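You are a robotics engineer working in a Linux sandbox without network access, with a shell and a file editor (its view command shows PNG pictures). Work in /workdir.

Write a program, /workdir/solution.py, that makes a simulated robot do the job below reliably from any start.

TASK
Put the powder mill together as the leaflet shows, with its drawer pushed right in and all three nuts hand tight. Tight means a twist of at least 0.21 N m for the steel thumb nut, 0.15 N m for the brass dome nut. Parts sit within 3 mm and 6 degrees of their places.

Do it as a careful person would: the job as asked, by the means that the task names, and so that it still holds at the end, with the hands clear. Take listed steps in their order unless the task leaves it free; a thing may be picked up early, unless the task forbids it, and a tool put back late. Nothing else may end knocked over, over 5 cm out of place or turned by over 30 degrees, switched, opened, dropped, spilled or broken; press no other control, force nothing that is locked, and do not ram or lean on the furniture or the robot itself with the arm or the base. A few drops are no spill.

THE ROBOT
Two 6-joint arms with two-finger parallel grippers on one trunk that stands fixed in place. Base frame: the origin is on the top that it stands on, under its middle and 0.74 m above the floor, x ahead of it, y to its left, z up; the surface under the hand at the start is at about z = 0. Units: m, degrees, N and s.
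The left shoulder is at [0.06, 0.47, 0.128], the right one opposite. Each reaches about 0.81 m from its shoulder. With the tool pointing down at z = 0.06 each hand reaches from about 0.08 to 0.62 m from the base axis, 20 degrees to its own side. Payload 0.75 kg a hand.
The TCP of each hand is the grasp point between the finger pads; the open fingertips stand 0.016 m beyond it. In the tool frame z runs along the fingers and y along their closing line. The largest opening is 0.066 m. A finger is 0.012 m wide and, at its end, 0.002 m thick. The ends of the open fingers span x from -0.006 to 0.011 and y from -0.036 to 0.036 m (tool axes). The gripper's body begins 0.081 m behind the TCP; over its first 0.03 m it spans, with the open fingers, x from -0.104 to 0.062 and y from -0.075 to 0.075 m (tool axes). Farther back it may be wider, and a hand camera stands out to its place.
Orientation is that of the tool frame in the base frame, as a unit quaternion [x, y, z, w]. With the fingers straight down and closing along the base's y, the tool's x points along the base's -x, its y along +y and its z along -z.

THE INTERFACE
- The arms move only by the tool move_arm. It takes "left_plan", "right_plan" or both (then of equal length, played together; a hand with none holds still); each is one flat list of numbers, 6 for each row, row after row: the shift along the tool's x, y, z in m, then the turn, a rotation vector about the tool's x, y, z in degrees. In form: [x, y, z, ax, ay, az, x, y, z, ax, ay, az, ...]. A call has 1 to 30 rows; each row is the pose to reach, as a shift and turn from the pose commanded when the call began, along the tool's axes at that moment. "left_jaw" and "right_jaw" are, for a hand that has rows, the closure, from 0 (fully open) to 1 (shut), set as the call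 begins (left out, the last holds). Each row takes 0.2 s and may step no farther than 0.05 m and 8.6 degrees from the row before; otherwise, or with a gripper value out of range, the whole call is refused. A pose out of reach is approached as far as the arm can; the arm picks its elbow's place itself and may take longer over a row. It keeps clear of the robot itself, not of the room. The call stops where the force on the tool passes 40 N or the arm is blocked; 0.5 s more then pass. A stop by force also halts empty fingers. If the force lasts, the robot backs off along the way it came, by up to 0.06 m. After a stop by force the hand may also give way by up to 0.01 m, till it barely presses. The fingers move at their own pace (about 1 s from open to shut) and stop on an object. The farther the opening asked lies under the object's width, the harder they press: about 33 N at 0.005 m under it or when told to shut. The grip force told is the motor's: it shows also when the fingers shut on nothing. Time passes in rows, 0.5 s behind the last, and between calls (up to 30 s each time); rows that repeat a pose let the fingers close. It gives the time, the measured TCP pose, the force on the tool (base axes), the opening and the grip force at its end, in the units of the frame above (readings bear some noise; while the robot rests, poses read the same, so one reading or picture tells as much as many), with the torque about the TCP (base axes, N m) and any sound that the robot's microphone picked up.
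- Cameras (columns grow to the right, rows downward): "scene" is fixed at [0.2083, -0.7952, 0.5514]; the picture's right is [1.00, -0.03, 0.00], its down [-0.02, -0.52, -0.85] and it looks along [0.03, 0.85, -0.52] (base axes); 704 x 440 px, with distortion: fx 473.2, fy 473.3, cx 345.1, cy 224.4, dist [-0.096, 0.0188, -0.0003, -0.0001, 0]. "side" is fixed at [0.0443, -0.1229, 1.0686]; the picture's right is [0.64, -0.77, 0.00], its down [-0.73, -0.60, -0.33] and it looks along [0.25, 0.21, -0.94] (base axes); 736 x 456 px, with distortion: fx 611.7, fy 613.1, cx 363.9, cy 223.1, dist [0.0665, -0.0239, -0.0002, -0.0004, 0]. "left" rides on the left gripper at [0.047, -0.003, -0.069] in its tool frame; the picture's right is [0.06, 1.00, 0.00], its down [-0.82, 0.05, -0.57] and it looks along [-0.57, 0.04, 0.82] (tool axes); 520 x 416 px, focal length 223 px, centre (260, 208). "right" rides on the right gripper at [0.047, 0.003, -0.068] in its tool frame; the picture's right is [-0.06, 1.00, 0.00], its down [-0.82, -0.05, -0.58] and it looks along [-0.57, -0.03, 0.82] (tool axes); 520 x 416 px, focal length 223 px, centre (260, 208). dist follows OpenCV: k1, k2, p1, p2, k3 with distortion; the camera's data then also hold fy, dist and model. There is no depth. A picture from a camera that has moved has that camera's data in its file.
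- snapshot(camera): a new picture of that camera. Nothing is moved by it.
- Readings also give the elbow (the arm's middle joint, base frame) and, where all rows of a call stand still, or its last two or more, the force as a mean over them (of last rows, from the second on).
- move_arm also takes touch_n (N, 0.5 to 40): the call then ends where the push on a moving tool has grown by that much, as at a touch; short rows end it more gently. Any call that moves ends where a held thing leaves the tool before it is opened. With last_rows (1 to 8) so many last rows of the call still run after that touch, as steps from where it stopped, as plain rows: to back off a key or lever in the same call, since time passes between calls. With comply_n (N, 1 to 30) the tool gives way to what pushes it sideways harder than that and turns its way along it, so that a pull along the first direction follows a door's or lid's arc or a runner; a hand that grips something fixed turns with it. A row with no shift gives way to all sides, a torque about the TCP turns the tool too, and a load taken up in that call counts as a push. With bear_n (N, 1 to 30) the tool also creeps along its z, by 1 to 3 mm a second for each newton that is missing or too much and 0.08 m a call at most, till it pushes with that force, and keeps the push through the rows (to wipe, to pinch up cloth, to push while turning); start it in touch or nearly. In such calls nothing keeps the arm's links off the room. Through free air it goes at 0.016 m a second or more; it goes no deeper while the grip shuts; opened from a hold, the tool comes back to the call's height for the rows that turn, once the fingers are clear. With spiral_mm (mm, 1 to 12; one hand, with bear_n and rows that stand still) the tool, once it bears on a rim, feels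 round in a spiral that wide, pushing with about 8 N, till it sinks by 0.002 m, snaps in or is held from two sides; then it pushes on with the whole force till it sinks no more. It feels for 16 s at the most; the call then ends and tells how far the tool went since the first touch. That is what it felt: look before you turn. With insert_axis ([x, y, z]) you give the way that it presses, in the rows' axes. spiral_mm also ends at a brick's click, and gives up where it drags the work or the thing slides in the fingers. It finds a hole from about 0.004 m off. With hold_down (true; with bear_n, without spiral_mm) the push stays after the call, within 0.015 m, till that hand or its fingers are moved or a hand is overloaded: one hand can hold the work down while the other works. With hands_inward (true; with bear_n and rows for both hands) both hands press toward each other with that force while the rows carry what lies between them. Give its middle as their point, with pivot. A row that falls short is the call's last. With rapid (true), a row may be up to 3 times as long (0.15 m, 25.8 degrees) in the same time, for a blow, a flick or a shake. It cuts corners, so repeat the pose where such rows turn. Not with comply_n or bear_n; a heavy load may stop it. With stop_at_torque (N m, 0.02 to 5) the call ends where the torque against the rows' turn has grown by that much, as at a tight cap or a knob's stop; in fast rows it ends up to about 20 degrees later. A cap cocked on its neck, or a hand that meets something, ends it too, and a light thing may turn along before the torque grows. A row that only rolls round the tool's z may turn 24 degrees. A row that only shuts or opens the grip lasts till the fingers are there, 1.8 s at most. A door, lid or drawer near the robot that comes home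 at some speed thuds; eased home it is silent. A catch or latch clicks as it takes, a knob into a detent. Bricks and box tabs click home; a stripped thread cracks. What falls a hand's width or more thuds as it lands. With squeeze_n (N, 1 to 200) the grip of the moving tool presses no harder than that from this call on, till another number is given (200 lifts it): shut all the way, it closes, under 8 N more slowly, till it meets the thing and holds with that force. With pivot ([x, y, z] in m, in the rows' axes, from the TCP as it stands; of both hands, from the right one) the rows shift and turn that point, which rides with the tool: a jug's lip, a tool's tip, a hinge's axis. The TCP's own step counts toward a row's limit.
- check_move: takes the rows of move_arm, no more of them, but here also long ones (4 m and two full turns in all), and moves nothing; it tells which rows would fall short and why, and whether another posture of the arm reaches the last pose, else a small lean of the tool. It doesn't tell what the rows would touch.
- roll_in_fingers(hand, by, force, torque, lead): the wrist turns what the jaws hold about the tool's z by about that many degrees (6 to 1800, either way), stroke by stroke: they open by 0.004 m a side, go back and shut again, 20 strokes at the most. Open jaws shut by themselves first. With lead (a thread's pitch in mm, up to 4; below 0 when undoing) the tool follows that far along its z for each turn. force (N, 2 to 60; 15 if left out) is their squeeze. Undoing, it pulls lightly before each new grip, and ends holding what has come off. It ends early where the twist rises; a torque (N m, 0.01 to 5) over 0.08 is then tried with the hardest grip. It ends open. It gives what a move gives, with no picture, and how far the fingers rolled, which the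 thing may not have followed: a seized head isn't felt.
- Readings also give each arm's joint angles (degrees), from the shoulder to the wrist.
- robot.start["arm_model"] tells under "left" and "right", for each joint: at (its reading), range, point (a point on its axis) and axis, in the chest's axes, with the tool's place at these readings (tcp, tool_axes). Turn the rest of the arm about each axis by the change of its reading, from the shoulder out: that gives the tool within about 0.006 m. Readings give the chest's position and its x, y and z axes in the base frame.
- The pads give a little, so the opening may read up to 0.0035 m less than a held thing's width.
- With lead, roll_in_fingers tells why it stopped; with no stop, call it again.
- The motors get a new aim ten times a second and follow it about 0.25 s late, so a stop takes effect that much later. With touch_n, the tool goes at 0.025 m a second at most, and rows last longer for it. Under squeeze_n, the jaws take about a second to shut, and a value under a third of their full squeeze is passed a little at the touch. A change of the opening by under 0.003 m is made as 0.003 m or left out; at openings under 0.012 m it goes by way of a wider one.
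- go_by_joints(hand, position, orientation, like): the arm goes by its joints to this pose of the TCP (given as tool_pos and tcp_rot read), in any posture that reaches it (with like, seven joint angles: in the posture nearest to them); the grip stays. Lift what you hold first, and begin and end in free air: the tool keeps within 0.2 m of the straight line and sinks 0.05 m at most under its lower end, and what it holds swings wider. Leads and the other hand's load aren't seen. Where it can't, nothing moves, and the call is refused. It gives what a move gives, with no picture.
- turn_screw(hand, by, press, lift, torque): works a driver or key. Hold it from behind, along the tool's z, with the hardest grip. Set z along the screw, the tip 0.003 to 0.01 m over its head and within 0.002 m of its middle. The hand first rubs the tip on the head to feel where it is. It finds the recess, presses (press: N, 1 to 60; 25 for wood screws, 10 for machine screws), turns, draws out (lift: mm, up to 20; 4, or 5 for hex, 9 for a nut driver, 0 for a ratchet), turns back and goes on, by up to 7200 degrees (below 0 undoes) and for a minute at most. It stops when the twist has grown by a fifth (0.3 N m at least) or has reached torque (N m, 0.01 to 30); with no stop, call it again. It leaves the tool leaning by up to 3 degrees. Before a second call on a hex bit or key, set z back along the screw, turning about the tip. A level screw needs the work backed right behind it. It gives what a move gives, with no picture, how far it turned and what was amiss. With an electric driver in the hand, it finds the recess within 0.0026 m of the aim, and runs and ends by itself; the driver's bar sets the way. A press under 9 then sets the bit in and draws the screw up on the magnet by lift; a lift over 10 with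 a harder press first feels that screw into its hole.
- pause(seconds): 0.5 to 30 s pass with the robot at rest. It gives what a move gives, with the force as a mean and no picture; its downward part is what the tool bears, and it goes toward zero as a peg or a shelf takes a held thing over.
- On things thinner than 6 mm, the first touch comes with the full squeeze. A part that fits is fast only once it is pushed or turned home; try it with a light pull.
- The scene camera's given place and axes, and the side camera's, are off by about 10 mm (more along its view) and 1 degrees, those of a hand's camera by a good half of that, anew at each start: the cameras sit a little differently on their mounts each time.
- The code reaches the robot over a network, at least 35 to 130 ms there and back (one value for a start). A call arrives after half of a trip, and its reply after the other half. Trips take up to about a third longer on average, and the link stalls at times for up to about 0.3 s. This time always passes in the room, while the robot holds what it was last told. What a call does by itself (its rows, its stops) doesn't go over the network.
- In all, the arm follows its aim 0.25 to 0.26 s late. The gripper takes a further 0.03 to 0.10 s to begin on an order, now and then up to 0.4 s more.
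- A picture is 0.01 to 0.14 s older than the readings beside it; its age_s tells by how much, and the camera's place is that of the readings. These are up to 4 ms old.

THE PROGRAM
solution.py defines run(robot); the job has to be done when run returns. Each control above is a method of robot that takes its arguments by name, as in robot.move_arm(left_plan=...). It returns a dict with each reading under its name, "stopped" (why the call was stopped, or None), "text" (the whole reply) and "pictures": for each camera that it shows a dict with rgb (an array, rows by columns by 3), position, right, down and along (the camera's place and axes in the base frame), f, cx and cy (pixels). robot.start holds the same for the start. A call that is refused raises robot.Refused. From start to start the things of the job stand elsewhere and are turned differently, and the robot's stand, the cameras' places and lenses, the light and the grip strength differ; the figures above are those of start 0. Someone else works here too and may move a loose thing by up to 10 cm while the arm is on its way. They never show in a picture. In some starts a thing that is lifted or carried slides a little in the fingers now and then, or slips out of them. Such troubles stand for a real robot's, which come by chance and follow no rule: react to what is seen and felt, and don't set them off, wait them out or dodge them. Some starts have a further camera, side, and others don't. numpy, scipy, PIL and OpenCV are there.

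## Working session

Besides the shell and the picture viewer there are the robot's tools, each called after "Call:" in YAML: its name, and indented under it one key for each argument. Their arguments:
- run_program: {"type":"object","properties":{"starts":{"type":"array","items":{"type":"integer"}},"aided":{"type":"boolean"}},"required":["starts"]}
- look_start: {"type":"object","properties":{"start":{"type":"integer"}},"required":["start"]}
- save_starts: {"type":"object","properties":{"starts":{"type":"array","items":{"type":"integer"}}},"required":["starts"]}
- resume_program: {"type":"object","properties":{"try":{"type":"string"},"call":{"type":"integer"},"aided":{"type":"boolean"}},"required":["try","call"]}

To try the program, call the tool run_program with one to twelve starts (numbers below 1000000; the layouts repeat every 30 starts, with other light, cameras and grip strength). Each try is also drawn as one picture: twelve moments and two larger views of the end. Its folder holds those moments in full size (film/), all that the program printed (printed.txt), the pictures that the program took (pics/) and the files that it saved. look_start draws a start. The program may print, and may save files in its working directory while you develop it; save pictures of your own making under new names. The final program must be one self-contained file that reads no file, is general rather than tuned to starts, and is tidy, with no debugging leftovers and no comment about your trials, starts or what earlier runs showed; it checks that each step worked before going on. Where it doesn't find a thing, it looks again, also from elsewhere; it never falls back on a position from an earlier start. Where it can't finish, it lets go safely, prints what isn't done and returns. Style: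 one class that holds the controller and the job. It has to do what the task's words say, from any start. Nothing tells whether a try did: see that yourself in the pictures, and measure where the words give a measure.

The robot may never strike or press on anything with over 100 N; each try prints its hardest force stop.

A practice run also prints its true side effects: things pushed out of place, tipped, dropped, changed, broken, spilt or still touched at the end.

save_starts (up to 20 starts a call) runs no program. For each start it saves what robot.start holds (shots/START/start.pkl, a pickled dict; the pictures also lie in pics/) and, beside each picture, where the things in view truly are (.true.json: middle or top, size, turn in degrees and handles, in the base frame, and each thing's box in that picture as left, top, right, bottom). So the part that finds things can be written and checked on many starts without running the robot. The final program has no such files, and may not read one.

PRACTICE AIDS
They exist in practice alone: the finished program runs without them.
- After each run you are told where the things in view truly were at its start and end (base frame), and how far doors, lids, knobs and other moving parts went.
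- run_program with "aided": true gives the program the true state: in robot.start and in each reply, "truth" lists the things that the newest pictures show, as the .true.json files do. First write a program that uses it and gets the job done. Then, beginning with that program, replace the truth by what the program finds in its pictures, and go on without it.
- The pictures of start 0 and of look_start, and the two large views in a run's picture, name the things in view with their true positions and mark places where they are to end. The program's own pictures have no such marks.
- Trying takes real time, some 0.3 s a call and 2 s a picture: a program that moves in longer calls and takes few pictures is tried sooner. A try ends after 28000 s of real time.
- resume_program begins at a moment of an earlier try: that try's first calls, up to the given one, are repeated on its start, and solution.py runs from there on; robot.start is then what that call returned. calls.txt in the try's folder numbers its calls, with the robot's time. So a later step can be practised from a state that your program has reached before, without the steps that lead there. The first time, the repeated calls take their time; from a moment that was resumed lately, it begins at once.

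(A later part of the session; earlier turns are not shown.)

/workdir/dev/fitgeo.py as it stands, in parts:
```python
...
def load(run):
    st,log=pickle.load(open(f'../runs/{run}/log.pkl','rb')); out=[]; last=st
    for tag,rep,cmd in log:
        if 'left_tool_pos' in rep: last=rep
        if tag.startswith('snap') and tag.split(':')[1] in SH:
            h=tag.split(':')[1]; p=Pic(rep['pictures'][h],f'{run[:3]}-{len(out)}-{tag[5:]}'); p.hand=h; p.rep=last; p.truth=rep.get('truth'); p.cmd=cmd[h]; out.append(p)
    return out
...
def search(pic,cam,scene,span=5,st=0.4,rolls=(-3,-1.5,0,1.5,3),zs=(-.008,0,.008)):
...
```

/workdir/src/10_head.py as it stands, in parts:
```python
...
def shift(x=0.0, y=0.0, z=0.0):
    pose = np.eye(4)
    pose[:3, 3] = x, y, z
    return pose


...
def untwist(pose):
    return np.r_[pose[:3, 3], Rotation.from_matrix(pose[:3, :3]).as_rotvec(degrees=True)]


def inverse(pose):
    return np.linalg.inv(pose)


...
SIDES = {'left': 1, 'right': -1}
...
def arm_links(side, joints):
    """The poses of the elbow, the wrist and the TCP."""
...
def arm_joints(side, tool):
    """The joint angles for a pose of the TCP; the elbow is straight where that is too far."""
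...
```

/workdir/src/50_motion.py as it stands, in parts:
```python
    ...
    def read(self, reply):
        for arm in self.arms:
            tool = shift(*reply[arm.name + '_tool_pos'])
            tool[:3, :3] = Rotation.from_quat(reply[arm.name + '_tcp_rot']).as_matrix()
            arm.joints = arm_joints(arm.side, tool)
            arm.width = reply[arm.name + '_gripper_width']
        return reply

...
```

```bash
cd /workdir; cat src/70_handle.py src/80_job.py
```

```text
    # ------------------------------------------------------------------ taking and putting

    def see(self, arm, part, moved, least=0.45):
        """Whether a new picture shows the part about where it is thought to be."""
        return self.find(part, self.look(arm), least, moved, (1, 3))

    def take(self, part, grip):
        """Comes down round a part, correcting by pictures, and shuts the fingers on it."""
        def over(lift):
            return shift(z=lift) @ self.pose(part) @ grip.grasp

        arm, hold = grip.arm, grip.hold
        yaws = 3 * (len(HANDLING[part.kind].turns) < 3)
        self.attach(part, None, self.pose(part) @ turn('z', grip.turn))
        tips = apply(grip.grasp, np.array([0, 0, FINGERTIP]))[2]
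        above = min(part.shape.skin[:, 2].max() - tips, 0.022) + 6 * MM
        self.travel(arm, over(above + 0.022), gape(hold))
        for lift, doubt in ((above, spread(3, 3, 0, 0, 0, yaws)), (0, spread(0.6, 0.6, 0, 0, 0, yaws / 5))):
            if not self.see(arm, part, doubt):
                raise Mishap(f'the {part.name} is not where it was')
            self.settle(arm, over(lift), 1.2 * MM, stride=0.012 if lift else 0.006)
        lying = self.pose(part)
        self.set_jaws(arm, 0)
        if not max(0.3 * MM, hold.width - 5 * MM) < arm.width < hold.width + 2 * MM:
            raise Mishap(f'the fingers missed the {part.name}')
        tool = self.pose(arm)
        across = apply(inverse(tool) @ lying, hold.point)[1]
        self.attach(part, arm, tool @ shift(y=-across) @ inverse(tool) @ lying,
                    spread(0.8, 0.8, 0.8, 1.5, 1.5, yaws / 2))
        arm.load, arm.grip, arm.hold = part, arm.width, hold

    def carry(self, arm, pose):
        """The pose of the tool that brings its load to this pose."""
        return pose @ inverse(self.held(arm))

    def offset(self, part, seat):
        """The twist from a seat to where the part is."""
        return untwist(inverse(seat) @ self.pose(part))

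    def check_load(self, arm, slip=1.0):
        """Finds the load between the fingers, where it may have slid or swung."""
        slid = spread_of(inverse(PAD) @ self.held(arm), spread(0.7, 0.1, 0.7, 0.4, 2, 0.4))
        self.find(arm.load, self.look(arm), 0.3, slid, (slip, 3, 7))

    def lift(self, arm):
        """Raises the load off the bench, or clear of what it is threaded on in the mill."""
        part, rise = arm.load, 0.03
        off = self.offset(part, self.seat(part.name))
        if np.linalg.norm(off[:2]) < 0.02:
            rise = HANDLING[part.kind].entries[0] + 0.012 - off[2]
        if rise > 0:
            self.slide(arm, shift(z=rise) @ self.pose(arm))
        self.check_load(arm)

    def bring(self, arm, seat, entries):
        """Takes the load over a seat and lines it up anew above each entry."""
        self.travel(arm, self.carry(arm, shift(z=entries[0] + 0.012) @ seat()))
        self.check_load(arm)
        for entry in entries:
            self.line_up(arm, lambda: shift(z=entry + 4 * MM) @ seat())

    def line_up(self, arm, place):
        """Holds the load at a place until a picture no longer shows it to be off."""
        for _ in range(3):
            self.settle(arm, self.carry(arm, place()), 0.7 * MM, self.held(arm)[:3, 3])
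            self.check_load(arm, 0.5)
            off = self.offset(arm.load, place())
            if np.linalg.norm(off[:2]) < 1.3 * MM and np.linalg.norm(off[3:]) < 3:
                break

    def press(self, arm, seat, way=-UP, push=4 * MM):
        """Moves the load one way to a pose and by push beyond, or until something stops it.

        Returns how far short of the pose it is.
        """
        left = goal = way @ (seat - self.pose(arm.load))[:3, 3]
        while goal > -push and left - goal < max(push, 4.5 * MM):
            goal = max(goal - 5 * MM, -push)
            tool = self.carry(arm, shift(*-goal * way) @ seat)
            if way[2] < -0.9:
                self.creep(arm, tool, self.held(arm)[:3, 3], free=False)
            else:
                self.slide(arm, tool, 2.5 * MM, free=False)
            left = way @ (seat - self.pose(arm.load))[:3, 3]
        return left

    def lower(self, arm, seat, tries=NUDGES):
        """Lowers the load on to its seat; where it catches, backs off and tries a little aside."""
        for aside in tries:
            left = self.press(arm, seat() @ aside)
            self.check_load(arm)
            if min(left, self.offset(arm.load, seat())[2]) < 2.5 * MM:
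                return
            self.slide(arm, self.carry(arm, seat() @ aside @ shift(z=left + 4 * MM)), free=False)
            self.check_load(arm)
        raise Mishap(f'the {arm.load.name} does not go down')

    def let_go(self, arm):
        part, arm.load = arm.load, None
        self.attach(part, None, self.pose(part))
        return part

    def release(self, arm, rise=0.035):
        self.let_go(arm)
        self.set_jaws(arm, ajar(arm.hold))
        self.slide(arm, shift(z=rise) @ self.pose(arm))

    def set_down(self, arm, spot):
        """Puts the load on a free spot of the bench."""
        part = arm.load
        self.bring(arm, lambda: spot, [0.013])
        self.lower(arm, lambda: spot)
        self.release(arm)
        self.attach(part, None, spot)

    def move_on_bench(self, part, relay):
        self.take(part, relay.grip)
        self.lift(relay.grip.arm)
        self.set_down(relay.grip.arm, relay.spot)

    def set_aside(self, part):
        """Moves a part to a free spot, if it can be taken. Returns whether it could."""
        relay = self.plan_relay(part, self.rate_grips(part, [], 0, HANDLING[part.kind].pinches), onward=False)
        if relay.cost < np.inf:
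            self.move_on_bench(part, relay)
        return relay.cost < np.inf

    def loose_parts(self):
        return [self.things[name] for name in LOOSE_PARTS if self.things[name].parent is None]

    def fetch(self, part, seats):
        """Takes a part with a grip that suits one of the seats, moving things first if need be."""
        way = HANDLING[part.kind]
        for _ in range(4):
            grips = self.rate_grips(part, seats, way.entries[0] + 0.012, way.pinches)
            grip = min(grips, key=lambda grip: grip.cost + grip.take + grip.put)
            cost = grip.cost + grip.take + grip.put
            relay = self.plan_relay(part, grips) if cost > 7 and part.name in LOOSE_PARTS else None
            if relay and relay.cost + 1.5 < cost:
                self.move_on_bench(part, relay)
            elif cost < np.inf:
                self.take(part, grip)
                self.lift(grip.arm)
                return grip
            else:
                near = [other for other in self.loose_parts() if other is not part
                        and np.linalg.norm(self.offset(other, self.pose(part))[:3]) < 0.13]
                if not any(self.set_aside(other) for other in self.random.permutation(near)):
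                    break
        raise Mishap(f'there is no way to take the {part.name}')

    # ------------------------------------------------------------------ the steps

    def seat(self, name):
        """Where a part belongs in the mill."""
        side = {'thumb nut 1': 1, 'thumb nut 2': -1}.get(name, 0)
        return (self.pose(self.things['mill']) @ shift(0, side * POST * MM, HANDLING[kind_of(name)].level)
                @ turn('z', 90 if name == 'bridge bar' else 0))

    def confirm(self, arm, part, seat):
        """Checks by a picture that a part lies on its seat; from then on it belongs to the mill."""
        mill, yaws = self.things['mill'], 2 * (len(HANDLING[part.kind].turns) < 3)
        for _ in range(3):
            self.attach(part, mill, seat())
            seen = self.see(arm, part, spread(0.8, 0.8, 1, 1, 1, yaws), 0.3)
            off = self.offset(part, seat())
            if seen and np.linalg.norm(off[:3]) < 3 * MM and np.linalg.norm(off[3:]) < 6:
                return self.attach(part, mill, seat() @ turn('z', off[5]))
            self.slide(arm, shift(z=0.015) @ self.pose(arm) @ turn('z', 15 * np.sign(arm.side * arm.joints[5])))
        self.attach(part, mill if seen else None, self.pose(part))
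        raise Mishap(f'the {part.name} is not on its seat')

    def put_in(self, name):
        """Takes a part and lowers it on to its seat, or on to the start of its thread."""
        def seat(angle):
            return self.seat(name) @ shift(z=way.thread) @ turn('z', angle)

        part, way = self.things[name], HANDLING[kind_of(name)]
        angles, tries = way.turns, NUDGES
        if name == 'crank':
            flats = heading(inverse(self.seat(name)) @ self.pose(self.things['spindle']))
            angles, tries = flats + np.array(HEX_TURNS), TWISTS
        grip = self.fetch(part, [seat(angle) for angle in angles])
        place = functools.partial(seat, angles[grip.seat])
        self.bring(grip.arm, place, way.entries - way.thread)
        self.lower(grip.arm, place, tries)
        self.release(grip.arm)
        self.confirm(grip.arm, part, place)

    def clear_doorway(self):
        """Moves aside the parts that stand where the drawer has to pass."""
        for part in self.loose_parts():
            points = apply(inverse(self.pose(self.things['mill'])) @ self.pose(part), part.shape.skin)
            inside = (points > DOORWAY.min(0)) & (points < DOORWAY.max(0))
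            if part.kind != 'drawer' and inside[:, :2].all(1).any() and not self.set_aside(part):
                raise Mishap(f'the {part.name} is in the way of the drawer')

    def start_drawer(self):
        """Slides the drawer, nose down on the mill's foot, a little way into its opening."""
        def seat(x, sunk=0, dip=5):
            return self.seat('drawer') @ shift(x, 0, -sunk) @ DRAWER_NOSE @ turn('y', dip) @ inverse(DRAWER_NOSE)

        drawer, inward = self.things['drawer'], self.seat('drawer')[:3, 0]
        self.clear_doorway()
        arm = self.fetch(drawer, [seat(DRAWER_STARTED, dip=0)]).arm
        self.bring(arm, lambda: seat(DRAWER_OUT), [0])
        for sunk in (1.5 * MM, 3 * MM, 0, 4.5 * MM):
            self.press(arm, seat(DRAWER_OUT), push=sunk)
            if self.press(arm, seat(DRAWER_ENTERED, sunk), inward, 0) < 5 * MM:
                self.slide(arm, self.carry(arm, seat(DRAWER_ENTERED, dip=1)), 3 * MM, free=False)
                self.press(arm, seat(DRAWER_STARTED, dip=1), inward, 0)
            self.check_load(arm)
            reached = self.offset(drawer, self.seat('drawer'))
            if reached[0] > DRAWER_ENTERED:
                self.release(arm)
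                return self.attach(drawer, self.things['mill'], self.seat('drawer') @ twist(reached * [1, 1, 0, 0, 0, 1]))
            self.slide(arm, shift(*inward * (DRAWER_OUT - reached[0])) @ self.pose(arm), 3 * MM, free=False)
            self.line_up(arm, lambda: seat(DRAWER_OUT, -4 * MM))
        raise Mishap('the drawer catches at the opening')

    def shut_drawer(self):
        """Takes the drawer by its knob and guides it right in."""
        def home():
            return self.seat('drawer') @ shift(x=DRAWER_HOME)

        drawer = self.things['drawer']
        grip = min(self.rate_grips(drawer, [home() @ shift(x=-6 * MM)], 0.04, [KNOB]),
                   key=lambda grip: grip.cost + grip.take + grip.put)
        if grip.take + grip.put == np.inf:
            raise Mishap("the drawer's knob is out of reach")
        self.take(drawer, grip)
        self.check_load(grip.arm)
        for push in (7 * MM, 14 * MM):
            left = self.press(grip.arm, home(), home()[:3, 0], push)
            if left < 2.5 * MM:
                break
        self.release(grip.arm)
        self.confirm(grip.arm, drawer, home)

    # ------------------------------------------------------------------ the nuts

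    def over_nut(self, arm, name, height, wound=-STROKE):
        """The tool's pose for turning a nut that stands this far over its seat."""
        centre = apply(self.seat(name), np.array([0, 0, height + NUTS[kind_of(name)].pads]))
        x, y, _ = centre - shoulder(arm.side)
        for lean in np.arange(0, 12, 0.5):
            joints = self.joints_for(arm, shift(*centre) @ turn('z', np.degrees(np.arctan2(y, x)))
                                     @ turn('y', -lean) @ DOWN @ shift(z=-PAD[2, 3]))
            if joints[2] > 27:
                break
        return self.tool(arm, np.r_[joints[:5], -arm.side * wound]) @ shift(x=-1.5 * MM)

    def wound(self, arm):
        """How far the hand is turned clockwise from the middle of its range."""
        return -arm.side * arm.joints[5]

    def grip_nut(self, arm, name, height, wound=-STROKE):
        hold = HANDLING[kind_of(name)].pinches[0]
        self.roll(arm, wound - self.wound(arm))
        self.look(arm)
        self.settle(arm, self.over_nut(arm, name, height, wound), point=PAD[:3, 3], stride=0.006)
        self.set_jaws(arm, 0)
        if abs(arm.width + 1.5 * MM - hold.width) > 3.5 * MM:
            raise Mishap(f'the fingers missed the {name}')

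    def twist_felt(self, arm, reply):
        """The torque against a clockwise turn of the hand."""
        return -np.dot(reply[arm.name + '_moment'], self.pose(arm)[:3, 2])

    def draw_up(self, arm, nut, idle):
        """Turns a snug nut on in small steps, to the twist aimed at or until the fingers slip.

        idle is the twist that reads when the nut turns freely. Returns the twist that it bore.
        """
        twists, width, place = [0, 0], arm.width, self.pose(arm)[:3, 3]
        while self.wound(arm) < STROKE and np.mean(twists[-2:]) < nut.aim and len(twists) < 14:
            twists.append(self.twist_felt(arm, self.roll(arm, nut.step, step=3, rest=3)) - idle)
            if abs(arm.width - width) > 1 * MM or np.linalg.norm(self.pose(arm)[:3, 3] - place) > 2.5 * MM:
                break
        return np.mean(np.sort(twists)[-2:])

    def reach_nut(self, name, height):
        """Brings the nearer hand, ajar, above a nut. Returns its arm."""
        arm = min(self.arms, key=lambda arm: np.linalg.norm(self.seat(name)[:3, 3] - shoulder(arm.side)))
        self.travel(arm, shift(z=0.025) @ self.over_nut(arm, name, height), ajar(HANDLING[kind_of(name)].pinches[0]))
        return arm

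    def crank_direction(self, arm):
        """Finds which way the crank points, in the mill's frame."""
        def agreement(angle):
            pose = inverse(picture.camera) @ self.seat('crank') @ turn('z', angle)
            points, normals = visible_edges(picture, crank.shape, pose, others)
            along = sample(picture.coarse, project(picture, apply(pose, points))[None])[0] if len(points) else 0
            return np.sum(along * doubled(normals)) / (len(points) + 40)

        crank = self.things['crank']
        for _ in range(3):
            picture = self.look(arm)
            others = self.scene(picture, crank)
            angle = max(range(0, 360, 3), key=agreement)
            self.attach(crank, self.things['mill'], self.seat('crank') @ turn('z', angle))
            if self.find(crank, picture, 0.45, spread(0.5, 0.5, 0.7, 1, 1.5, 2)):
                return heading(inverse(self.seat('crank')) @ self.pose(crank))
            self.roll(arm, -70 if self.wound(arm) > 0 else 70)
        raise Mishap('the crank is not seen')

    def block_crank(self, arm):
        """Holds the shut fingers in the crank's way, so that the spindle can't turn along."""
        crank = heading(self.pose(self.things['crank']))
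        angle = next(angle for angle in arm.side * np.array([95, 115, 75]) if abs(wrapped(angle - crank)) > 19.9)
        stop = shift(*self.pose(self.things['mill'])[:2, 3]) @ turn('z', angle) @ CRANK_STOP
        self.travel(arm, stop @ shift(z=-0.1), 0, alone=False)
        self.look(arm)
        self.settle(arm, stop, 2 * MM)

    def tighten(self, name):
        """Screws a nut down stroke by stroke, until it has borne the twist in two grips running."""
        part, nut, hold = self.things[name], NUTS[kind_of(name)], HANDLING[kind_of(name)].pinches[0]
        height, idle, borne = self.offset(part, self.seat(name))[2], [], [0]
        arm = self.reach_nut(name, height)
        if name == 'dome nut':
            self.crank_direction(arm)
            self.block_crank(self.other(arm))
        while min(borne[-2:]) < nut.enough:
            if len(borne) > 16:
                raise Mishap(f'the {name} does not get tight')
            self.grip_nut(arm, name, height)
            start = self.wound(arm)
            reply = self.roll(arm, STROKE - start, step=16, stop_at_torque=0.1)
            height = max(0, height - nut.pitch * (self.wound(arm) - start) / 360)
            self.attach(part, self.things['mill'], self.seat(name) @ shift(z=height))
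            if not reply['stopped']:
                idle.append(self.twist_felt(arm, reply))
            borne.append(self.draw_up(arm, nut, np.median(idle or [0.05])) if reply['stopped'] else 0)
            self.set_jaws(arm, ajar(hold))
        if name == 'dome nut':
            self.slide(self.other(arm), self.pose(self.other(arm)) @ shift(z=-0.1))
        self.slide(arm, shift(z=0.03) @ self.pose(arm))
        self.confirm(arm, part, lambda: self.seat(name))

    def point_crank(self):
        """Turns the crank, by the tight dome nut, to the direction that the leaflet shows."""
        arm = self.reach_nut('dome nut', 0)
        for _ in range(4):
            way = (self.crank_direction(arm) - CRANK_POINTS + 40) % 360 - 40
            if abs(way) < 2.5:
                return
            self.grip_nut(arm, 'dome nut', 0, -way / 2)
            self.roll(arm, way, step=11)
            self.set_jaws(arm, ajar(HANDLING['dome nut'].pinches[0]))
            self.slide(arm, shift(z=0.025) @ self.pose(arm))
        raise Mishap('the crank does not point the right way')

    # ------------------------------------------------------------------ the whole job

    def prepare(self):
        """Finds where each camera sits on its gripper."""
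        for arm in self.arms:
            self.regain_aim(arm)
            if not self.calibrate_mount(self.as_picture(arm, self.snapshot(arm))):
                raise Mishap(f'the {arm.name} fingers are not seen')

    def free_hands(self):
        """Puts down what the hands hold and draws them back."""
        for arm in self.arms:
            self.regain_aim(arm)
            if arm.load:
                self.lift(arm)
                self.set_down(arm, self.spot_for_load(arm))
            elif self.pose(arm)[2, 3] < 0.26:
                self.set_jaws(arm, min(OPENING, arm.width + 9 * MM))
                self.slide(arm, self.pose(arm) @ shift(z=-0.05))

    def spot_for_load(self, arm):
        """The free spot on which a hand most easily puts down what it holds."""
        part, reliefs = arm.load, grown(self.relief())
        grip = Record(arm=arm, hold=arm.hold, grasp=inverse(self.held(arm)))
        if part.kind == 'spindle':
            spots = [self.spindle_stand() @ turn('z', angle) for angle in HEX_TURNS]
        else:
            spots = [spot @ turn('z', angle) for spot in self.free_spots(part, np.zeros(3))
                     for angle in HANDLING[part.kind].turns[::3]]
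        effort, which = self.easiest(grip, spots, 0.04, reliefs, ajar)
        if effort == np.inf:
            raise Mishap(f'there is no room to put down the {part.name}')
        return spots[which]

    def steps(self):
        def put(name):
            return f'put in the {name}', lambda: self.put_in(name)

        def tighten(name):
            return f'tighten the {name}', lambda: self.tighten(name)

        return [('find the cameras', self.prepare), ('look over the bench', self.survey),
                ('start the drawer', self.start_drawer), ('push the drawer in', self.shut_drawer),
                put('ring burr'), put('spindle'), put('hopper'), put('bridge bar'),
                put('thumb nut 1'), put('thumb nut 2'), tighten('thumb nut 1'), tighten('thumb nut 2'),
                put('collar'), put('crank'), put('dome nut'), tighten('dome nut'),
                ('turn the crank to its place', self.point_crank),
                ('clear the hands', lambda: [self.park(arm) for arm in self.arms])]

    def attempt(self, title, step):
        """Does a step; after a mishap, frees the hands, looks round and tries again."""
        for again in range(5):
            try:
                if again:
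                    self.free_hands()
                    self.search()
                step()
                return True
            except (Mishap, self.robot.Refused) as mishap:
                print(f'{title}: {mishap}')
        return False

    def run(self):
        steps = self.steps()
        while steps and self.attempt(*steps[0]):
            del steps[0]
        if steps:
            self.attempt('let go', self.free_hands)
            print('Not done: ' + '; '.join(title for title, _ in steps))
        else:
            print('The mill is put together.')


def run(robot):
    MillAssembly(robot).run()
```

```bash
cd /workdir; cat dev/build.py dev/harness.py dev/t12.py dev/t13.py dev/fr0.py dev/ovs.py; ls runs | tail -30
```

```text
import glob,sys
src=''.join(open(f).read() for f in sorted(glob.glob('/workdir/src/[1-9]*.py')))
if len(sys.argv)>1 and sys.argv[1]!='final':
    src+='\n'+open('/workdir/dev/harness.py').read()+'\n'+open('/workdir/dev/'+sys.argv[1]+'.py').read()
    for a in sys.argv[2:]: src+='\n'+a+'\n'
compile(src,'solution.py','exec'); open('/workdir/solution.py','w').write(src); print(len(src.splitlines()),'lines')
import pickle, os, time, traceback
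from PIL import Image
np.set_printoptions(linewidth=200,suppress=True,precision=2)
U=np.array([1000,1000,1000,1,1,1.])
RESUME=None; VERBOSE=1; OVERLAY=True; MAXCALLS=1100; UNTIL=99; import sys
class Spy:
    def __init__(s,robot,n=0): s.r=robot; s.n=n; s.start=robot.start; s.Refused=robot.Refused; s.truth=robot.start.get('truth'); s.last=robot.start; s.wall={}; s.seen={}
    def __getattr__(s,k):
        f=getattr(s.r,k)
        def call(**a):
            s.n+=1
            if s.n>MAXCALLS: raise SystemExit('too many calls')
            t0=time.time(); rep=f(**a); w=s.wall.setdefault(k,[0,0]); w[0]+=1; w[1]+=time.time()-t0
            if rep.get('truth'): s.truth=rep['truth']
            if 't' in rep: s.last=rep
            extra={x:v for x,v in rep.items() if not x.startswith(('left_','right_','chest','stopped in','stops so far')) and x not in('text','pictures','truth','t','taken') and 'allow a turn' not in x and v is not None}
            if extra: print(f'  #{s.n} {k}',str(extra)[:200])
            return rep
        return call
NAMES={'powder drawer':'drawer','ring burr':'ring burr','burr spindle':'spindle','brass hopper':'hopper','green bridge bar':'bridge bar','cream spacer collar':'collar','red crank':'crank','steel thumb nut':'thumb nut','brass dome nut':'dome nut'}
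def truepose(t):
    k=NAMES[t['name']]; x,y=t['centre'][:2]; z=t['foot_top_z'][0]; yaw=t['yaw']
    if k=='drawer': return shift(x,y,z)@turn('z',yaw+90)@shift(x=.0087)
    if k=='crank': return shift(x,y,z)@turn('z',yaw)@shift(x=-.0367)
    return shift(x,y,z)@turn('z',yaw)
class Dev(MillAssembly):
    def __init__(s,robot):
        if RESUME:
            d=pickle.load(open(RESUME,'rb')); n=d.pop('n'); s.__dict__.update(d); s.robot=Spy(robot,n)
            for t in s.things.values():
                if t.kind in SHAPES: t.shape=SHAPES[t.kind]
        else: super().__init__(Spy(robot))
        s.pic=None
    def checkpoint(s,tag):
        d={k:v for k,v in s.__dict__.items() if k not in('robot','pic')}; d['n']=s.robot.n
        sh={n:t.shape for n,t in s.things.items()}
        for t in s.things.values():
            if t.kind in SHAPES: t.shape=None
        pickle.dump(d,open(f'ck_{tag}.pkl','wb'))
        for n,t in s.things.items(): t.shape=sh[n]
        print(f'== checkpoint {tag} call {s.robot.n} t={s.robot.last["t"]}',flush=True)
    def fit(s,thing,picture,moved):
        r=super().fit(thing,picture,moved); s.fits.append(r.agreement); return r
    fits=[]
    def find(s,thing,picture,*a,**k):
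        p0=inverse(s.pose(picture.arm.camera,picture))@s.pose(thing,picture); s.fits=[]
        r=super().find(thing,picture,*a,**k)
        d=untwist(inverse(p0)@inverse(s.pose(picture.arm.camera,picture))@s.pose(thing,picture))*U
        if max(s.fits)>-1 and (thing.name!='mill' or not r or np.abs(d).max()>2):
            print(f'  #{getattr(picture,"n",s.robot.n)} fit {thing.name} {r} a={np.round(s.fits,2)} d={np.round(d,1)}')
        return r
    def look(s,arm):
        s.flush(); s.pic=super().look(arm); s.pic.n=s.robot.n; return s.pic
    def send(s,*a,**k):
        s.flush(); return super().send(*a,**k)
    def flush(s):
        p,s.pic=s.pic,None
        if p is None or not OVERLAY: return
        C=inverse(s.pose(p.arm.camera,p)); sc=[(t.shape,C@s.pose(t,p)) for t in s.things.values()]
        os.makedirs('ov',exist_ok=True)
        E=[project(p,apply(M,visible_edges(p,sh,M,sc[:k]+sc[k+1:])[0])) for k,(sh,M) in enumerate(sc)]
        pickle.dump(dict(rgb=p.rgb,free=np.packbits(p.free),focal=p.focal,edges=np.vstack([np.empty((0,2))]+E),poses={n:(t.kind,M) for (n,t),(_,M) in zip(s.things.items(),sc)},cam=inverse(C),tool=s.pose(p.arm,p),joints=p.joints[p.arm.name],arm=p.arm.name,width=p.width,truth=s.robot.truth),open(f'ov/{p.n:04d}.pkl','wb'))
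    def report(s):
        for a in s.arms: print(a.name,'base',s.state[a.slot[:6]]*U,'off',s.state[a.slot[6:12]],'eye',s.state[a.camera.slot]*U,'\n   sag',a.sag,'play',a.play)
    def truth(s,kind):
        for t in s.robot.truth or []:
            if NAMES.get(t["name"])==kind and (kind!="thumb nut" or t["centre"][2]>.012):
                m=inverse(s.pose(s.things['mill'])) if 'mill' in s.things else np.eye(4)
                print('  truth',kind,'mill frame',np.round(apply(m,np.array(t['centre']))*1000,1),'z',t['foot_top_z'],'yaw',round(t['yaw']-heading(inverse(m)),1),'tilt',t['tilt'])
def guarded(d,f):
    out=sys.stdout; sys.stdout=open('log.txt','w',buffering=1); t0=time.time(); c0=time.process_time()
    try: f(d)
    except (Exception,SystemExit): traceback.print_exc(file=sys.stdout); print('!! crashed',traceback.format_exc().splitlines()[-1])
    d.flush(); print('!! calls',d.robot.n,'steps',getattr(d,'done',0),f'wall {time.time()-t0:.0f} cpu {time.process_time()-c0:.0f}',{k:(v[0],round(v[1])) for k,v in d.robot.wall.items()})
    sys.stdout.close(); sys.stdout=out
    print(*[l[3:130] for l in open('log.txt').read().splitlines() if l.startswith('!!')][-7:],sep='\n')
TRUE={v:k for k,v in NAMES.items()}
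class Full(Dev):
    done=0
    def steps(s): return [(t,s.logged(t,f)) for t,f in super().steps()[s.done:UNTIL]]
    def logged(s,t,f):
        def g():
            try: f()
            except (Mishap,s.robot.Refused) as m: print(f'!! #{s.robot.n} {t}: {m}'); raise
        return g
    def tr(s,name):
        """true pose of a part in the true mill frame"""
        T=[truepose(t) if abs(t['tilt'])<60 else None for t in s.robot.truth or [] if t['name']==TRUE.get(kind_of(name))]
        if not hasattr(s,'M'):
            for t in s.robot.truth or []:
                if t['name']=='burr spindle' and t['foot_top_z'][0]<.01: s.M=shift(*t['centre'][:2])@turn('z',t['yaw']+90)@shift(-.04,-.275)
        if not T or not hasattr(s,'M') or name not in s.things: return '-'
        e=inverse(s.pose(s.things['mill']))@s.pose(s.things[name]); L=[t for t in s.robot.truth if t['name']==TRUE[kind_of(name)]]
        t=min(L,key=lambda t:np.linalg.norm((inverse(s.M)@truepose(t))[:3,3]-e[:3,3])); P=inverse(s.M)@truepose(t)
        return f'true {np.round(P[:3,3]*1000,1)} y{heading(P):.0f} t{t["tilt"]} est {np.round(e[:3,3]*1000,1)} y{heading(e):.0f} t{tilt(e):.1f}'
    def attempt(s,title,step):
        print('=====',title,'#',s.robot.n,flush=True); r=super().attempt(title,step)
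        if r and title!='let go':
            s.done+=1; s.flush(); s.checkpoint(f'{s.done:02d}')
        return r
    def look(s,arm):
        p=super().look(arm); s.tr('spindle'); return p
    def take(s,part,g):
        print(f' take {part.name} {g.arm.name} pinch {g.hold.point*1000} cost {g.cost:.1f}+{g.take:.1f}+{g.put:.1f}'); super().take(part,g); print('  taken w',g.arm.width,s.tr(part.name))
    def check_load(s,arm,*a):
        try: super().check_load(arm,*a)
        finally:
            if arm.load: print('     load',s.tr(arm.load.name),'w',arm.width)
    def press(s,arm,*a,**k):
        r=super().press(arm,*a,**k); print(f'  press left {r*1000:.1f} F',s.robot.last[arm.name+'_force'],'off',np.round(s.offset(arm.load,a[0])*U,1)); return r
    def confirm(s,arm,part,seat):
        try: super().confirm(arm,part,seat)
        finally: print('  CONFIRM',part.name,s.tr(part.name))
    def twist_felt(s,arm,reply):
        r=super().twist_felt(arm,reply); print(f'    twist {r:.2f} wound {s.wound(arm):.0f} w {arm.width} tcp',np.round(apply(inverse(s.pose(s.things["mill"])),s.pose(arm)[:3,3])*1000,1)); return r
    def draw_up(s,arm,nut,idle):
        r=super().draw_up(arm,nut,idle); print(f'  DRAWN {r:.2f} idle {idle:.2f}'); return r
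    def grip_nut(s,arm,name,*a):
        super().grip_nut(arm,name,*a); print('   regrip w',arm.width,s.tr(name))
    def locate(s,names,pics):
        r=super().locate(names,pics); print(' located',*[f'{n}{np.round(s.pose(s.things[n])[:2,3]*1000)}' for n in names if n not in r],'missing',r); return r
    def settle(s,arm,goal,*a,**k):
        n=s.robot.n; super().settle(arm,goal,*a,**k); p=a[1] if len(a)>1 else k.get('point',np.zeros(3))
        print(f'    settle {s.robot.n-n} err',np.round((apply(s.pose(arm),p)-apply(goal,p))*1000,1),'rot %.1f elbow %.0f'%(np.linalg.norm(untwist(inverse(goal)@s.pose(arm))[3:]),arm.joints[2]))
    def crank_direction(s,arm):
        r=super().crank_direction(arm); print(f'  CRANK {r:.1f}',s.tr('crank')); return r
    def let_go(s,arm):
        print('  let go',arm.load.name,'w',arm.width); return super().let_go(arm)
def run(robot): guarded(Full(robot),Full.run)
def job(s):
    rng=np.random.default_rng(int(abs(s.arms[0].joints).sum()*1000)); R=[]; C=[]
    s.prepare()
    for a in s.arms: s.park(a)
    for a in s.arms:
        for k in range(260):
            if k%2: c=shoulder(a.side)[:2]; r=rng.uniform(.1,.3); an=-a.side*rng.uniform(-10,100)
            else: c=np.zeros(2); r=rng.uniform(.07,.25); an=a.side*rng.uniform(-40,80)
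            T=shift(*(c+r*np.array([np.cos(np.radians(an)),np.sin(np.radians(an))])),rng.choice([.02,.05,.1,.2]))@turn('z',rng.uniform(0,360))@turn('y',rng.choice([0,0,0,10,-10,20,-20,35,-35]))@DOWN
            q=arm_joints(a.side,T)
            if not in_range(q): continue
            path=np.linspace(a.aim,q,5)[1:]; back=inverse(arm_links(a.side,a.aim)[2])
            try: rep=s.robot.r.check_move(**{a.name+'_plan':np.ravel([untwist(back@arm_links(a.side,p)[2]) for p in path]).tolist()})
            except s.robot.Refused as e: rep={'text':'REFUSED '+str(e)}
            C.append((a.side,q,T,rep['text']))
    pickle.dump(C,open('probe.pkl','wb'))
    a=s.arms[rng.integers(2)]
    for T in (shift(.3,a.side*.03,.24)@turn('z',-a.side*60)@turn('y',-20)@DOWN,shift(.3,a.side*.2,.24)@DOWN):
        s.drive(a,[arm_joints(a.side,T)]); q0=a.aim.copy(); d=rng.choice([-1,1],6)
        for k in range(60):
            flip=rng.random(6)<.25; d=np.where(flip,-d,d); d=np.where(abs(a.aim-q0)>2.5,-np.sign(a.aim-q0),d)
            step=d*(np.exp(rng.uniform(np.log(.08),np.log(1.5),6))+flip*JOINT_PLAY*rng.uniform(0,2,6)); n=rng.choice([1,1,2,3]); b=a.aim.copy(); j=a.joints.copy(); t=s.robot.last['t']
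            s.send(a,list(np.linspace(b,b+step,n+1)[1:])); r=dict(n=n,a0=b,a1=a.aim.copy(),j0=j,j1=a.joints.copy(),t0=t,t1=s.robot.last['t'],F=s.robot.last[a.name+'_force'])
            if k%4==0: s.read(s.robot.pause(seconds=1)); r['j2']=a.joints.copy()
            R.append(r)
    pickle.dump(R,open('fric.pkl','wb'))
def run(robot): guarded(Dev(robot),job)
import pickle,numpy as np,cv2
W,H=520,250; im=np.full((H*6,W*3,3),255,np.uint8)
for r,n in enumerate(range(30,36)):
    R=pickle.load(open(f'../runs/026_start{n}/fric.pkl','rb'))
    for c,j in enumerate((1,2,4)):
        sc=[55,90,160][c]; o=np.array([c*W+W//2,r*H+H//2])
        P=lambda x,y:tuple((o+[x*120,-y*sc]).astype(int))
        for y in np.arange(-2,2.1,.5):
            if abs(y*sc)<H/2: cv2.line(im,P(-2,y),P(2,y),(220,220,220) if y else (0,0,0))
        for x in (-1,0,1): cv2.line(im,P(x,-H/2/sc),P(x,H/2/sc),(220,220,220) if x else (0,0,0))
        cv2.putText(im,f'{n} j{j}',(c*W+5,r*H+18),0,.5,(0,0,0))
        for k,d in enumerate(R):
            cv2.circle(im,P(d['j1'][j]-d['j0'][j],d['a1'][j]-d['j1'][j]),3,(255,0,0) if k<60 else (0,0,255),-1)
            if 'j2' in d: cv2.line(im,P(d['j1'][j]-d['j0'][j],d['a1'][j]-d['j1'][j]),P(d['j1'][j]-d['j0'][j],d['a1'][j]-d['j2'][j]),(0,160,0),2)
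cv2.imwrite('../tmp/a.png',im)
np.set_printoptions(precision=2,suppress=True,linewidth=200)
R=pickle.load(open(f'../runs/026_start31/fric.pkl','rb'))
for d in R[:30]: print(d['n'],'%.2f'%(d['t1']-d['t0']),*[ '| pre %5.2f dq %5.2f lag %5.2f'%(d['a1'][j]-d['j0'][j],d['j1'][j]-d['j0'][j],d['a1'][j]-d['j1'][j]) for j in (0,1,2,3,4)])
"""ovs.py run n n n... : overlays, plain beside marked"""
import sys,pickle,numpy as np,cv2
from lib import tile,dots
run=sys.argv[1]; ims=[]; sc=float(sys.argv[2])
for n in sys.argv[3:]:
    d=pickle.load(open(f'/workdir/runs/{run}/ov/{int(n):04d}.pkl','rb')); im=cv2.resize(d['rgb'],None,fx=sc,fy=sc,interpolation=cv2.INTER_CUBIC)
    dots(im,d['edges'],sc,r=int(9)); cv2.putText(im,n,(5,20),0,.7,(255,255,0),2); ims.append(im)
tile(ims,max(1,int(1600/520/sc)),'/workdir/tmp/a.png')
023_start123
023_start129
023_start130
023_start132
023_start138
023_start140
023_start141
023_start142
023_start143
023_start144
023_start148
023_start149
024_start30
024_start32
024_start35
024_start41
025_start30
025_start31
025_start32
025_start33
025_start34
025_start35
025_start36
025_start37
026_start30
026_start31
026_start32
026_start33
026_start34
026_start35
```

```bash
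cd /workdir/dev; python fr0.py; cat > pr0.py <<'E'
import pickle,numpy as np,re,collections,sys
sys.path.insert(0,'.')
exec(open('../src/10_head.py').read())
np.set_printoptions(precision=2,suppress=True,linewidth=200)
C=[c for n in range(30,36) for c in pickle.load(open(f'../runs/026_start{n}/probe.pkl','rb'))]
cnt=collections.Counter(re.sub(r'[-\d.]+','#',c[3])[:260] for c in C)
for k,v in cnt.most_common(14): print(v,k)
for c in C:
    if 'body' in c[3]: print(c[3]); break
for c in C:
    if 'at its end' in c[3]: print(c[1],c[3]); break
E
python pr0.py; python -c "
import pickle
d=pickle.load(open('/workdir/shots/0/start.pkl','rb'))
print({k:v for k,v in d.items() if k not in ('pictures','text','arm_model','truth')})
print(d['arm_model']['left'])
print({k:v for k,v in d['pictures']['left'].items() if k!='rgb'})"
```

```text
2 1.00 | pre -0.47 dq -0.29 lag -0.19 | pre -2.46 dq  0.09 lag -2.55 | pre -0.32 dq -0.40 lag  0.08 | pre -0.84 dq -0.71 lag -0.12 | pre -0.53 dq -0.04 lag -0.49
1 0.70 | pre  0.44 dq  0.35 lag  0.10 | pre -0.42 dq  0.05 lag -0.47 | pre  0.44 dq  0.11 lag  0.33 | pre -0.46 dq -0.53 lag  0.06 | pre -1.81 dq -1.26 lag -0.55
1 0.80 | pre  0.44 dq  0.16 lag  0.28 | pre -0.39 dq -0.03 lag -0.36 | pre  0.67 dq  0.34 lag  0.33 | pre -0.65 dq -0.12 lag -0.53 | pre -1.28 dq -0.66 lag -0.62
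1 0.80 | pre -0.07 dq  0.01 lag -0.09 | pre -0.25 dq  0.26 lag -0.50 | pre  0.47 dq -0.00 lag  0.48 | pre -0.80 dq -0.86 lag  0.06 | pre -1.34 dq -0.44 lag -0.89
2 1.00 | pre -0.27 dq -0.27 lag -0.00 | pre -0.34 dq -0.01 lag -0.33 | pre -0.01 dq  0.01 lag -0.03 | pre -0.20 dq -0.02 lag -0.18 | pre -1.07 dq -0.58 lag -0.49
3 1.20 | pre -1.03 dq -1.01 lag -0.03 | pre -2.12 dq -0.09 lag -2.03 | pre -0.16 dq  0.15 lag -0.31 | pre -1.44 dq -1.04 lag -0.39 | pre -0.59 dq -0.44 lag -0.15
1 0.80 | pre -0.30 dq -0.26 lag -0.03 | pre -2.12 dq  0.08 lag -2.20 | pre -0.76 dq -0.43 lag -0.33 | pre  0.73 dq  0.77 lag -0.04 | pre -0.00 dq  0.33 lag -0.33
3 1.10 | pre -0.14 dq -0.05 lag -0.09 | pre -2.94 dq -0.12 lag -2.82 | pre -0.55 dq -0.35 lag -0.20 | pre  0.64 dq  0.55 lag  0.09 | pre -0.06 dq  0.37 lag -0.43
2 1.00 | pre -1.33 dq -1.08 lag -0.25 | pre -1.04 dq -0.12 lag -0.92 | pre -0.49 dq  0.13 lag -0.62 | pre  0.19 dq  0.12 lag  0.07 | pre  0.45 dq  0.09 lag  0.35
1 0.80 | pre  0.44 dq  0.18 lag  0.26 | pre  0.43 dq  0.14 lag  0.29 | pre  0.83 dq  1.34 lag -0.50 | pre -0.30 dq -0.01 lag -0.29 | pre -0.29 dq -0.50 lag  0.21
3 1.20 | pre  0.38 dq  0.17 lag  0.22 | pre  0.67 dq  0.81 lag -0.14 | pre -1.46 dq -0.66 lag -0.79 | pre -1.54 dq -1.06 lag -0.48 | pre  0.07 dq  0.10 lag -0.03
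2 1.00 | pre  0.34 dq  0.35 lag -0.01 | pre  0.26 dq  0.54 lag -0.28 | pre  0.35 dq  0.44 lag -0.09 | pre  0.11 dq -0.16 lag  0.27 | pre -1.43 dq -1.37 lag -0.06
3 1.20 | pre  0.60 dq  0.48 lag  0.11 | pre -1.25 dq  0.16 lag -1.41 | pre  0.05 dq  0.12 lag -0.07 | pre  0.86 dq  0.71 lag  0.16 | pre  0.13 dq  0.18 lag -0.05
1 0.80 | pre -1.15 dq -1.04 lag -0.11 | pre -1.97 dq -0.01 lag -1.96 | pre -0.80 dq -0.05 lag -0.76 | pre  0.33 dq  0.49 lag -0.16 | pre  1.06 dq  1.04 lag  0.02
2 1.00 | pre  0.01 dq -0.04 lag  0.05 | pre -2.13 dq  0.04 lag -2.17 | pre  1.23 dq  0.96 lag  0.26 | pre -1.03 dq -0.53 lag -0.50 | pre  0.10 dq  0.04 lag  0.06
1 0.80 | pre  0.15 dq  0.05 lag  0.10 | pre -2.27 dq  0.06 lag -2.33 | pre  0.51 dq  0.00 lag  0.51 | pre  0.03 dq -0.14 lag  0.17 | pre -0.49 dq  0.16 lag -0.65
1 0.80 | pre  0.69 dq  0.43 lag  0.26 | pre -2.47 dq -0.06 lag -2.41 | pre  0.61 dq  0.33 lag  0.28 | pre -1.27 dq -0.91 lag -0.36 | pre -0.02 dq -0.04 lag  0.02
3 1.20 | pre -0.57 dq -0.42 lag -0.15 | pre -2.49 dq -0.11 lag -2.38 | pre  1.17 dq  1.12 lag  0.05 | pre  1.16 dq  0.82 lag  0.34 | pre -1.42 dq -1.13 lag -0.29
1 0.80 | pre  0.89 dq  0.59 lag  0.30 | pre -0.91 dq  0.02 lag -0.93 | pre -0.41 dq  0.03 lag -0.44 | pre  0.59 dq  0.69 lag -0.10 | pre  0.05 dq  0.01 lag  0.03
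2 0.90 | pre  1.60 dq  1.30 lag  0.30 | pre -1.86 dq  0.15 lag -2.01 | pre -0.60 dq -0.22 lag -0.38 | pre -0.01 dq  0.06 lag -0.06 | pre  0.36 dq  0.53 lag -0.18
1 0.90 | pre  0.38 dq  0.15 lag  0.23 | pre -3.25 dq -0.90 lag -2.35 | pre  1.39 dq  1.59 lag -0.20 | pre -0.38 dq -0.16 lag -0.22 | pre  0.02 dq -0.09 lag  0.12
1 0.70 | pre  0.53 dq  0.37 lag  0.15 | pre -2.45 dq  0.01 lag -2.47 | pre -1.11 dq -0.24 lag -0.87 | pre -0.07 dq -0.03 lag -0.04 | pre  0.37 dq  0.28 lag  0.10
3 1.20 | pre -0.19 dq  0.03 lag -0.22 | pre -0.37 dq -0.07 lag -0.30 | pre -1.43 dq -0.78 lag -0.65 | pre -0.24 dq -0.28 lag  0.04 | pre  0.63 dq  0.62 lag  0.01
2 1.00 | pre -0.58 dq -0.43 lag -0.15 | pre  0.01 dq  0.36 lag -0.35 | pre -0.94 dq -0.34 lag -0.60 | pre  0.28 dq  0.14 lag  0.14 | pre -0.87 dq -0.48 lag -0.39
1 0.70 | pre -0.30 dq -0.14 lag -0.15 | pre  0.01 dq  0.23 lag -0.22 | pre -0.17 dq -0.10 lag -0.07 | pre  0.73 dq  0.57 lag  0.15 | pre  0.13 dq  0.08 lag  0.05
1 0.80 | pre -0.24 dq -0.00 lag -0.24 | pre -0.88 dq  0.03 lag -0.91 | pre -0.32 dq  0.07 lag -0.39 | pre -1.22 dq -1.14 lag -0.08 | pre -0.48 dq -0.03 lag -0.45
3 1.20 | pre -1.58 dq -1.37 lag -0.20 | pre  0.32 dq  0.65 lag -0.33 | pre -0.50 dq -0.12 lag -0.38 | pre  0.04 dq -0.07 lag  0.11 | pre -0.21 dq  0.04 lag -0.25
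1 0.80 | pre -0.97 dq -0.71 lag -0.25 | pre  0.18 dq  0.53 lag -0.35 | pre -1.22 dq -0.66 lag -0.56 | pre  0.22 dq  0.08 lag  0.14 | pre -0.16 dq -0.04 lag -0.12
1 0.70 | pre -0.02 dq -0.07 lag  0.05 | pre -0.86 dq -0.02 lag -0.84 | pre  0.85 dq  0.61 lag  0.24 | pre  0.39 dq  0.40 lag -0.01 | pre  0.98 dq  0.83 lag  0.15
1 0.80 | pre  0.28 dq  0.22 lag  0.07 | pre -2.05 dq -0.04 lag -2.02 | pre -0.60 dq -0.10 lag -0.50 | pre  0.80 dq  0.65 lag  0.15 | pre -1.39 dq -0.80 lag -0.59
2052 every row is in reach
167 left hand would fall short: row # (row #: joint # at its end (# is at the shoulder); short by # m and # degrees; another posture of the arm reaches the last pose)
148 right hand would fall short: row # (row #: joint # at its end (# is at the shoulder); short by # m and # degrees; another posture of the arm reaches the last pose)
95 right hand would fall short: row # (row #: the arm would meet the robot's body; short by # m and # degrees; no clear posture reaches the last pose from here; it does with the tool turned by [#, #, #] degrees about the base axes)
90 left hand would fall short: row # (row #: the arm would meet the robot's body; short by # m and # degrees; no clear posture reaches the last pose from here; it does with the tool turned by [#, #, #] degrees about the base axes)
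79 left hand would fall short: row # (row #: the arm would meet the robot's body; short by # m and # degrees; no clear posture reaches the last pose from here)
79 right hand would fall short: row # (row #: the arm would meet the robot's body; short by # m and # degrees; no clear posture reaches the last pose from here)
27 left hand would fall short: row #, # (row #: joint # at its end (# is at the shoulder); short by # m and # degrees; another posture of the arm reaches the last pose)
21 right hand would fall short: row #, # (row #: joint # at its end (# is at the shoulder); short by # m and # degrees; another posture of the arm reaches the last pose)
10 left hand would fall short: row # (row #: joint # at its end (# is at the shoulder); short by # m and # degrees; no clear posture reaches the last pose from here; it does with the tool turned by [#, #, #] degrees about the base axes)
9 right hand would fall short: row #, # (row #: the arm would meet the robot's body; short by # m and # degrees; no clear posture reaches the last pose from here)
8 right hand would fall short: row # (row #: joint # at its end (# is at the shoulder); short by # m and # degrees; no clear posture reaches the last pose from here; it does with the tool turned by [#, #, #] degrees about the base axes)
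6 left hand would fall short: row #, # (row #: the arm would meet the robot's body; short by # m and # degrees; no clear posture reaches the last pose from here)
4 left hand would fall short: row # (row #: joint # at its end (# is at the shoulder); short by # m and # degrees; no clear posture reaches the last pose from here)
left hand would fall short: row 4 (row 4: the arm would meet the robot's body; short by 0.053 m and 12.0 degrees; no clear posture reaches the last pose from here)
[  78.37   27.9    91.12    0.     60.98 -126.02] left hand would fall short: row 4 (row 4: joint 6 at its end (1 is at the shoulder); short by 0.032 m and 54.0 degrees; another posture of the arm reaches the last pose)
{'stopped': None, 't': 0.0, 'left_tool_pos': [0.3105, 0.1721, 0.2838], 'left_tcp_rot': [0.0, 1.0, 0.005, -0.003], 'left_force': [0.1, -0.3, 0.2], 'left_moment': [-0.01, -0.01, 0.01], 'left_gripper_width': 0.0661, 'left_gripper_force': 0.1, 'left_joint angles': [50.0, 7.7, 0.0, 69.5, 0.0, 103.5, 49.9], 'left_elbow': [0.1241, 0.3941, 0.4171], 'right_tool_pos': [0.28, -0.0767, 0.2826], 'right_tcp_rot': [0.0, 1.0, -0.007, -0.004], 'right_force': [0.9, 1.4, 1.3], 'right_moment': [0.0, -0.02, 0.03], 'right_gripper_width': 0.0661, 'right_gripper_force': 0.1, 'right_joint angles': [60.8, 22.9, 0.0, 47.5, 0.0, 110.6, 60.7], 'right_elbow': [0.144, -0.3201, 0.3813], 'chest position': [-0.0001, -0.0001, 0.128], 'chest axes': [[1.0, 0.0, 0.0], [0.0, 1.0, 0.0], [0.0, 0.0, 1.0]]}
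{'at': [49.98, 7.75, 0.0, 69.5, -0.05, 103.55, 49.93], 'range': [[-175.0, 175.0], [-104.0, 70.0], [0.0, 0.0], [2.0, 178.0], [-175.0, 175.0], [-105.0, 126.0], [-175.0, 175.0]], 'point': [[0.06, 0.47, -0.048], [0.06, 0.47, 0.0], [0.06, 0.47, 0.0], [0.124, 0.3938, 0.2893], [0.2494, 0.2444, 0.3334], [0.3121, 0.1698, 0.3555], [0.3113, 0.1709, 0.2508]], 'axis': [[0.0, 0.0, -1.0], [0.7658, 0.6431, 0.0], [0.0, 0.0, 0.0], [0.7658, 0.6431, 0.0], [-0.6272, 0.7469, -0.2207], [0.7657, 0.6432, 0.0008], [0.0083, -0.0111, 0.9999]], 'slides': [False, False, False, False, False, False, False], 'tcp': [0.3105, 0.172, 0.1558], 'tool_axes': [[-1.0, -0.0002, 0.0075], [-0.0001, 0.9999, 0.0111], [-0.0075, 0.0111, -0.9999]]}
{'position': array([0.2633, 0.169 , 0.3526]), 'right': array([-0.0597,  0.9981,  0.0107]), 'down': array([0.8218, 0.043 , 0.5682]), 'along': array([ 0.5666,  0.0427, -0.8229]), 'f': 222.9, 'cx': 260.0, 'cy': 208.0, 'age_s': 0.027}
```

```bash
cd /workdir/dev; cat > rd0.py <<'E'
import pickle,numpy as np,glob
exec(open('../src/10_head.py').read()); exec(open('../src/30_vision.py').read())
np.set_printoptions(precision=3,suppress=True,linewidth=200)
A=[];B=[];P=[]
for f in sorted(glob.glob('../shots/*/start.pkl')):
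    d=pickle.load(open(f,'rb'))
    for n,s in SIDES.items():
        at=np.delete(d['arm_model'][n]['at'],2); q=np.delete(d[n+'_joint angles'],2)
        T=shift(*d[n+'_tool_pos']); T[:3,:3]=Rotation.from_quat(d[n+'_tcp_rot']).as_matrix()
        A.append(q-at); B.append(arm_joints(s,T)-at); P.append(untwist(inverse(arm_links(s,at)[2])@T)*[1000,1000,1000,1,1,1])
for X in (A,B,P): print(len(X),np.mean(X,0),np.std(X,0),np.abs(X).max(0))
E
python rd0.py; cat >> pr0.py <<'E'
print()
J=collections.Counter(re.search(r'joint (\d)',c[3]).group(1) for c in C if 'at its end' in c[3]); print(J)
E_=[c for c in C if 'at its end' in c[3]]
for c in E_[:12]: print(c[0],c[1],c[3][30:140])
OK=np.array([c[1] for c in C if 'every row' in c[3]]); print(OK.min(0),OK.max(0))
X=np.array([c[1] for c in E_]); print(X.min(0),X.max(0))
E
python pr0.py | tail -17
```

```text
60 [ 0.004 -0.002  0.    -0.003  0.003  0.   ] [0.029 0.031 0.029 0.026 0.03  0.029] [0.05 0.05 0.05 0.05 0.05 0.05]
60 [ 0.013 -0.044  0.062 -0.032 -0.064  0.048] [0.033 0.066 0.116 0.051 0.082 0.041] [0.083 0.37  0.731 0.131 0.443 0.14 ]
60 [-0.03  -0.012  0.001 -0.003 -0.053  0.004] [0.117 0.137 0.106 0.044 0.054 0.058] [0.403 0.425 0.295 0.092 0.152 0.12 ]
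[  78.37   27.9    91.12    0.     60.98 -126.02] left hand would fall short: row 4 (row 4: joint 6 at its end (1 is at the shoulder); short by 0.032 m and 54.0 degrees; another posture of the arm reaches the last pose)

Counter({'6': 394, '5': 1})
1 [  78.37   27.9    91.12    0.     60.98 -126.02] w 4 (row 4: joint 6 at its end (1 is at the shoulder); short by 0.032 m and 54.0 degrees; another posture of t
1 [  71.81   -6.24  130.55   27.95   79.63 -137.54] w 4 (row 4: joint 6 at its end (1 is at the shoulder); short by 0.021 m and 57.0 degrees; another posture of t
1 [  88.29   14.12  106.92    0.     58.96 -159.11] w 3, 4 (row 3: joint 6 at its end (1 is at the shoulder); short by 0.032 m and 61.0 degrees; another posture o
1 [  93.12  -12.08  148.46   -4.91   34.1  -160.12] w 3, 4 (row 3: joint 6 at its end (1 is at the shoulder); short by 0.024 m and 52.0 degrees; another posture o
1 [  71.04    4.89   96.3    32.36   92.55 -113.73] w 4 (row 4: joint 6 at its end (1 is at the shoulder); short by 0.031 m and 76.0 degrees; another posture of t
1 [  73.    -38.98  148.86   -4.99   61.2  -151.93] w 4 (row 4: joint 6 at its end (1 is at the shoulder); short by 0.007 m and 26.0 degrees; another posture of t
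1 [  90.      9.64  114.21   -9.44   49.54 -128.37] w 4 (row 4: joint 6 at its end (1 is at the shoulder); short by 0.025 m and 46.0 degrees; another posture of t
1 [  52.52   15.82  120.46   28.16   70.08 -145.35] w 4 (row 4: joint 6 at its end (1 is at the shoulder); short by 0.017 m and 50.0 degrees; another posture of t
1 [  87.67   25.84   78.1     0.     76.05 -132.13] w 4 (row 4: joint 6 at its end (1 is at the shoulder); short by 0.031 m and 49.0 degrees; another posture of t
1 [  85.47  -10.61  129.77   16.84   73.52 -132.32] w 4 (row 4: joint 6 at its end (1 is at the shoulder); short by 0.022 m and 58.0 degrees; another posture of t
1 [  67.88  -12.08  129.29    3.1    72.37 -163.89] w 4 (row 4: joint 6 at its end (1 is at the shoulder); short by 0.007 m and 21.0 degrees; another posture of t
1 [  70.05   22.57   64.65   -4.74   83.97 -151.6 ] w 4 (row 4: joint 6 at its end (1 is at the shoulder); short by 0.016 m and 30.0 degrees; another posture of t
[ -72.11  -73.32   22.32  -76.37    5.   -169.49] [136.11  64.82 163.25  83.18 121.14 169.95]
[  11.6   -70.4    24.82  -63.81   13.66 -169.99] [152.07  61.77 163.81  36.79 117.96 -49.76]
```

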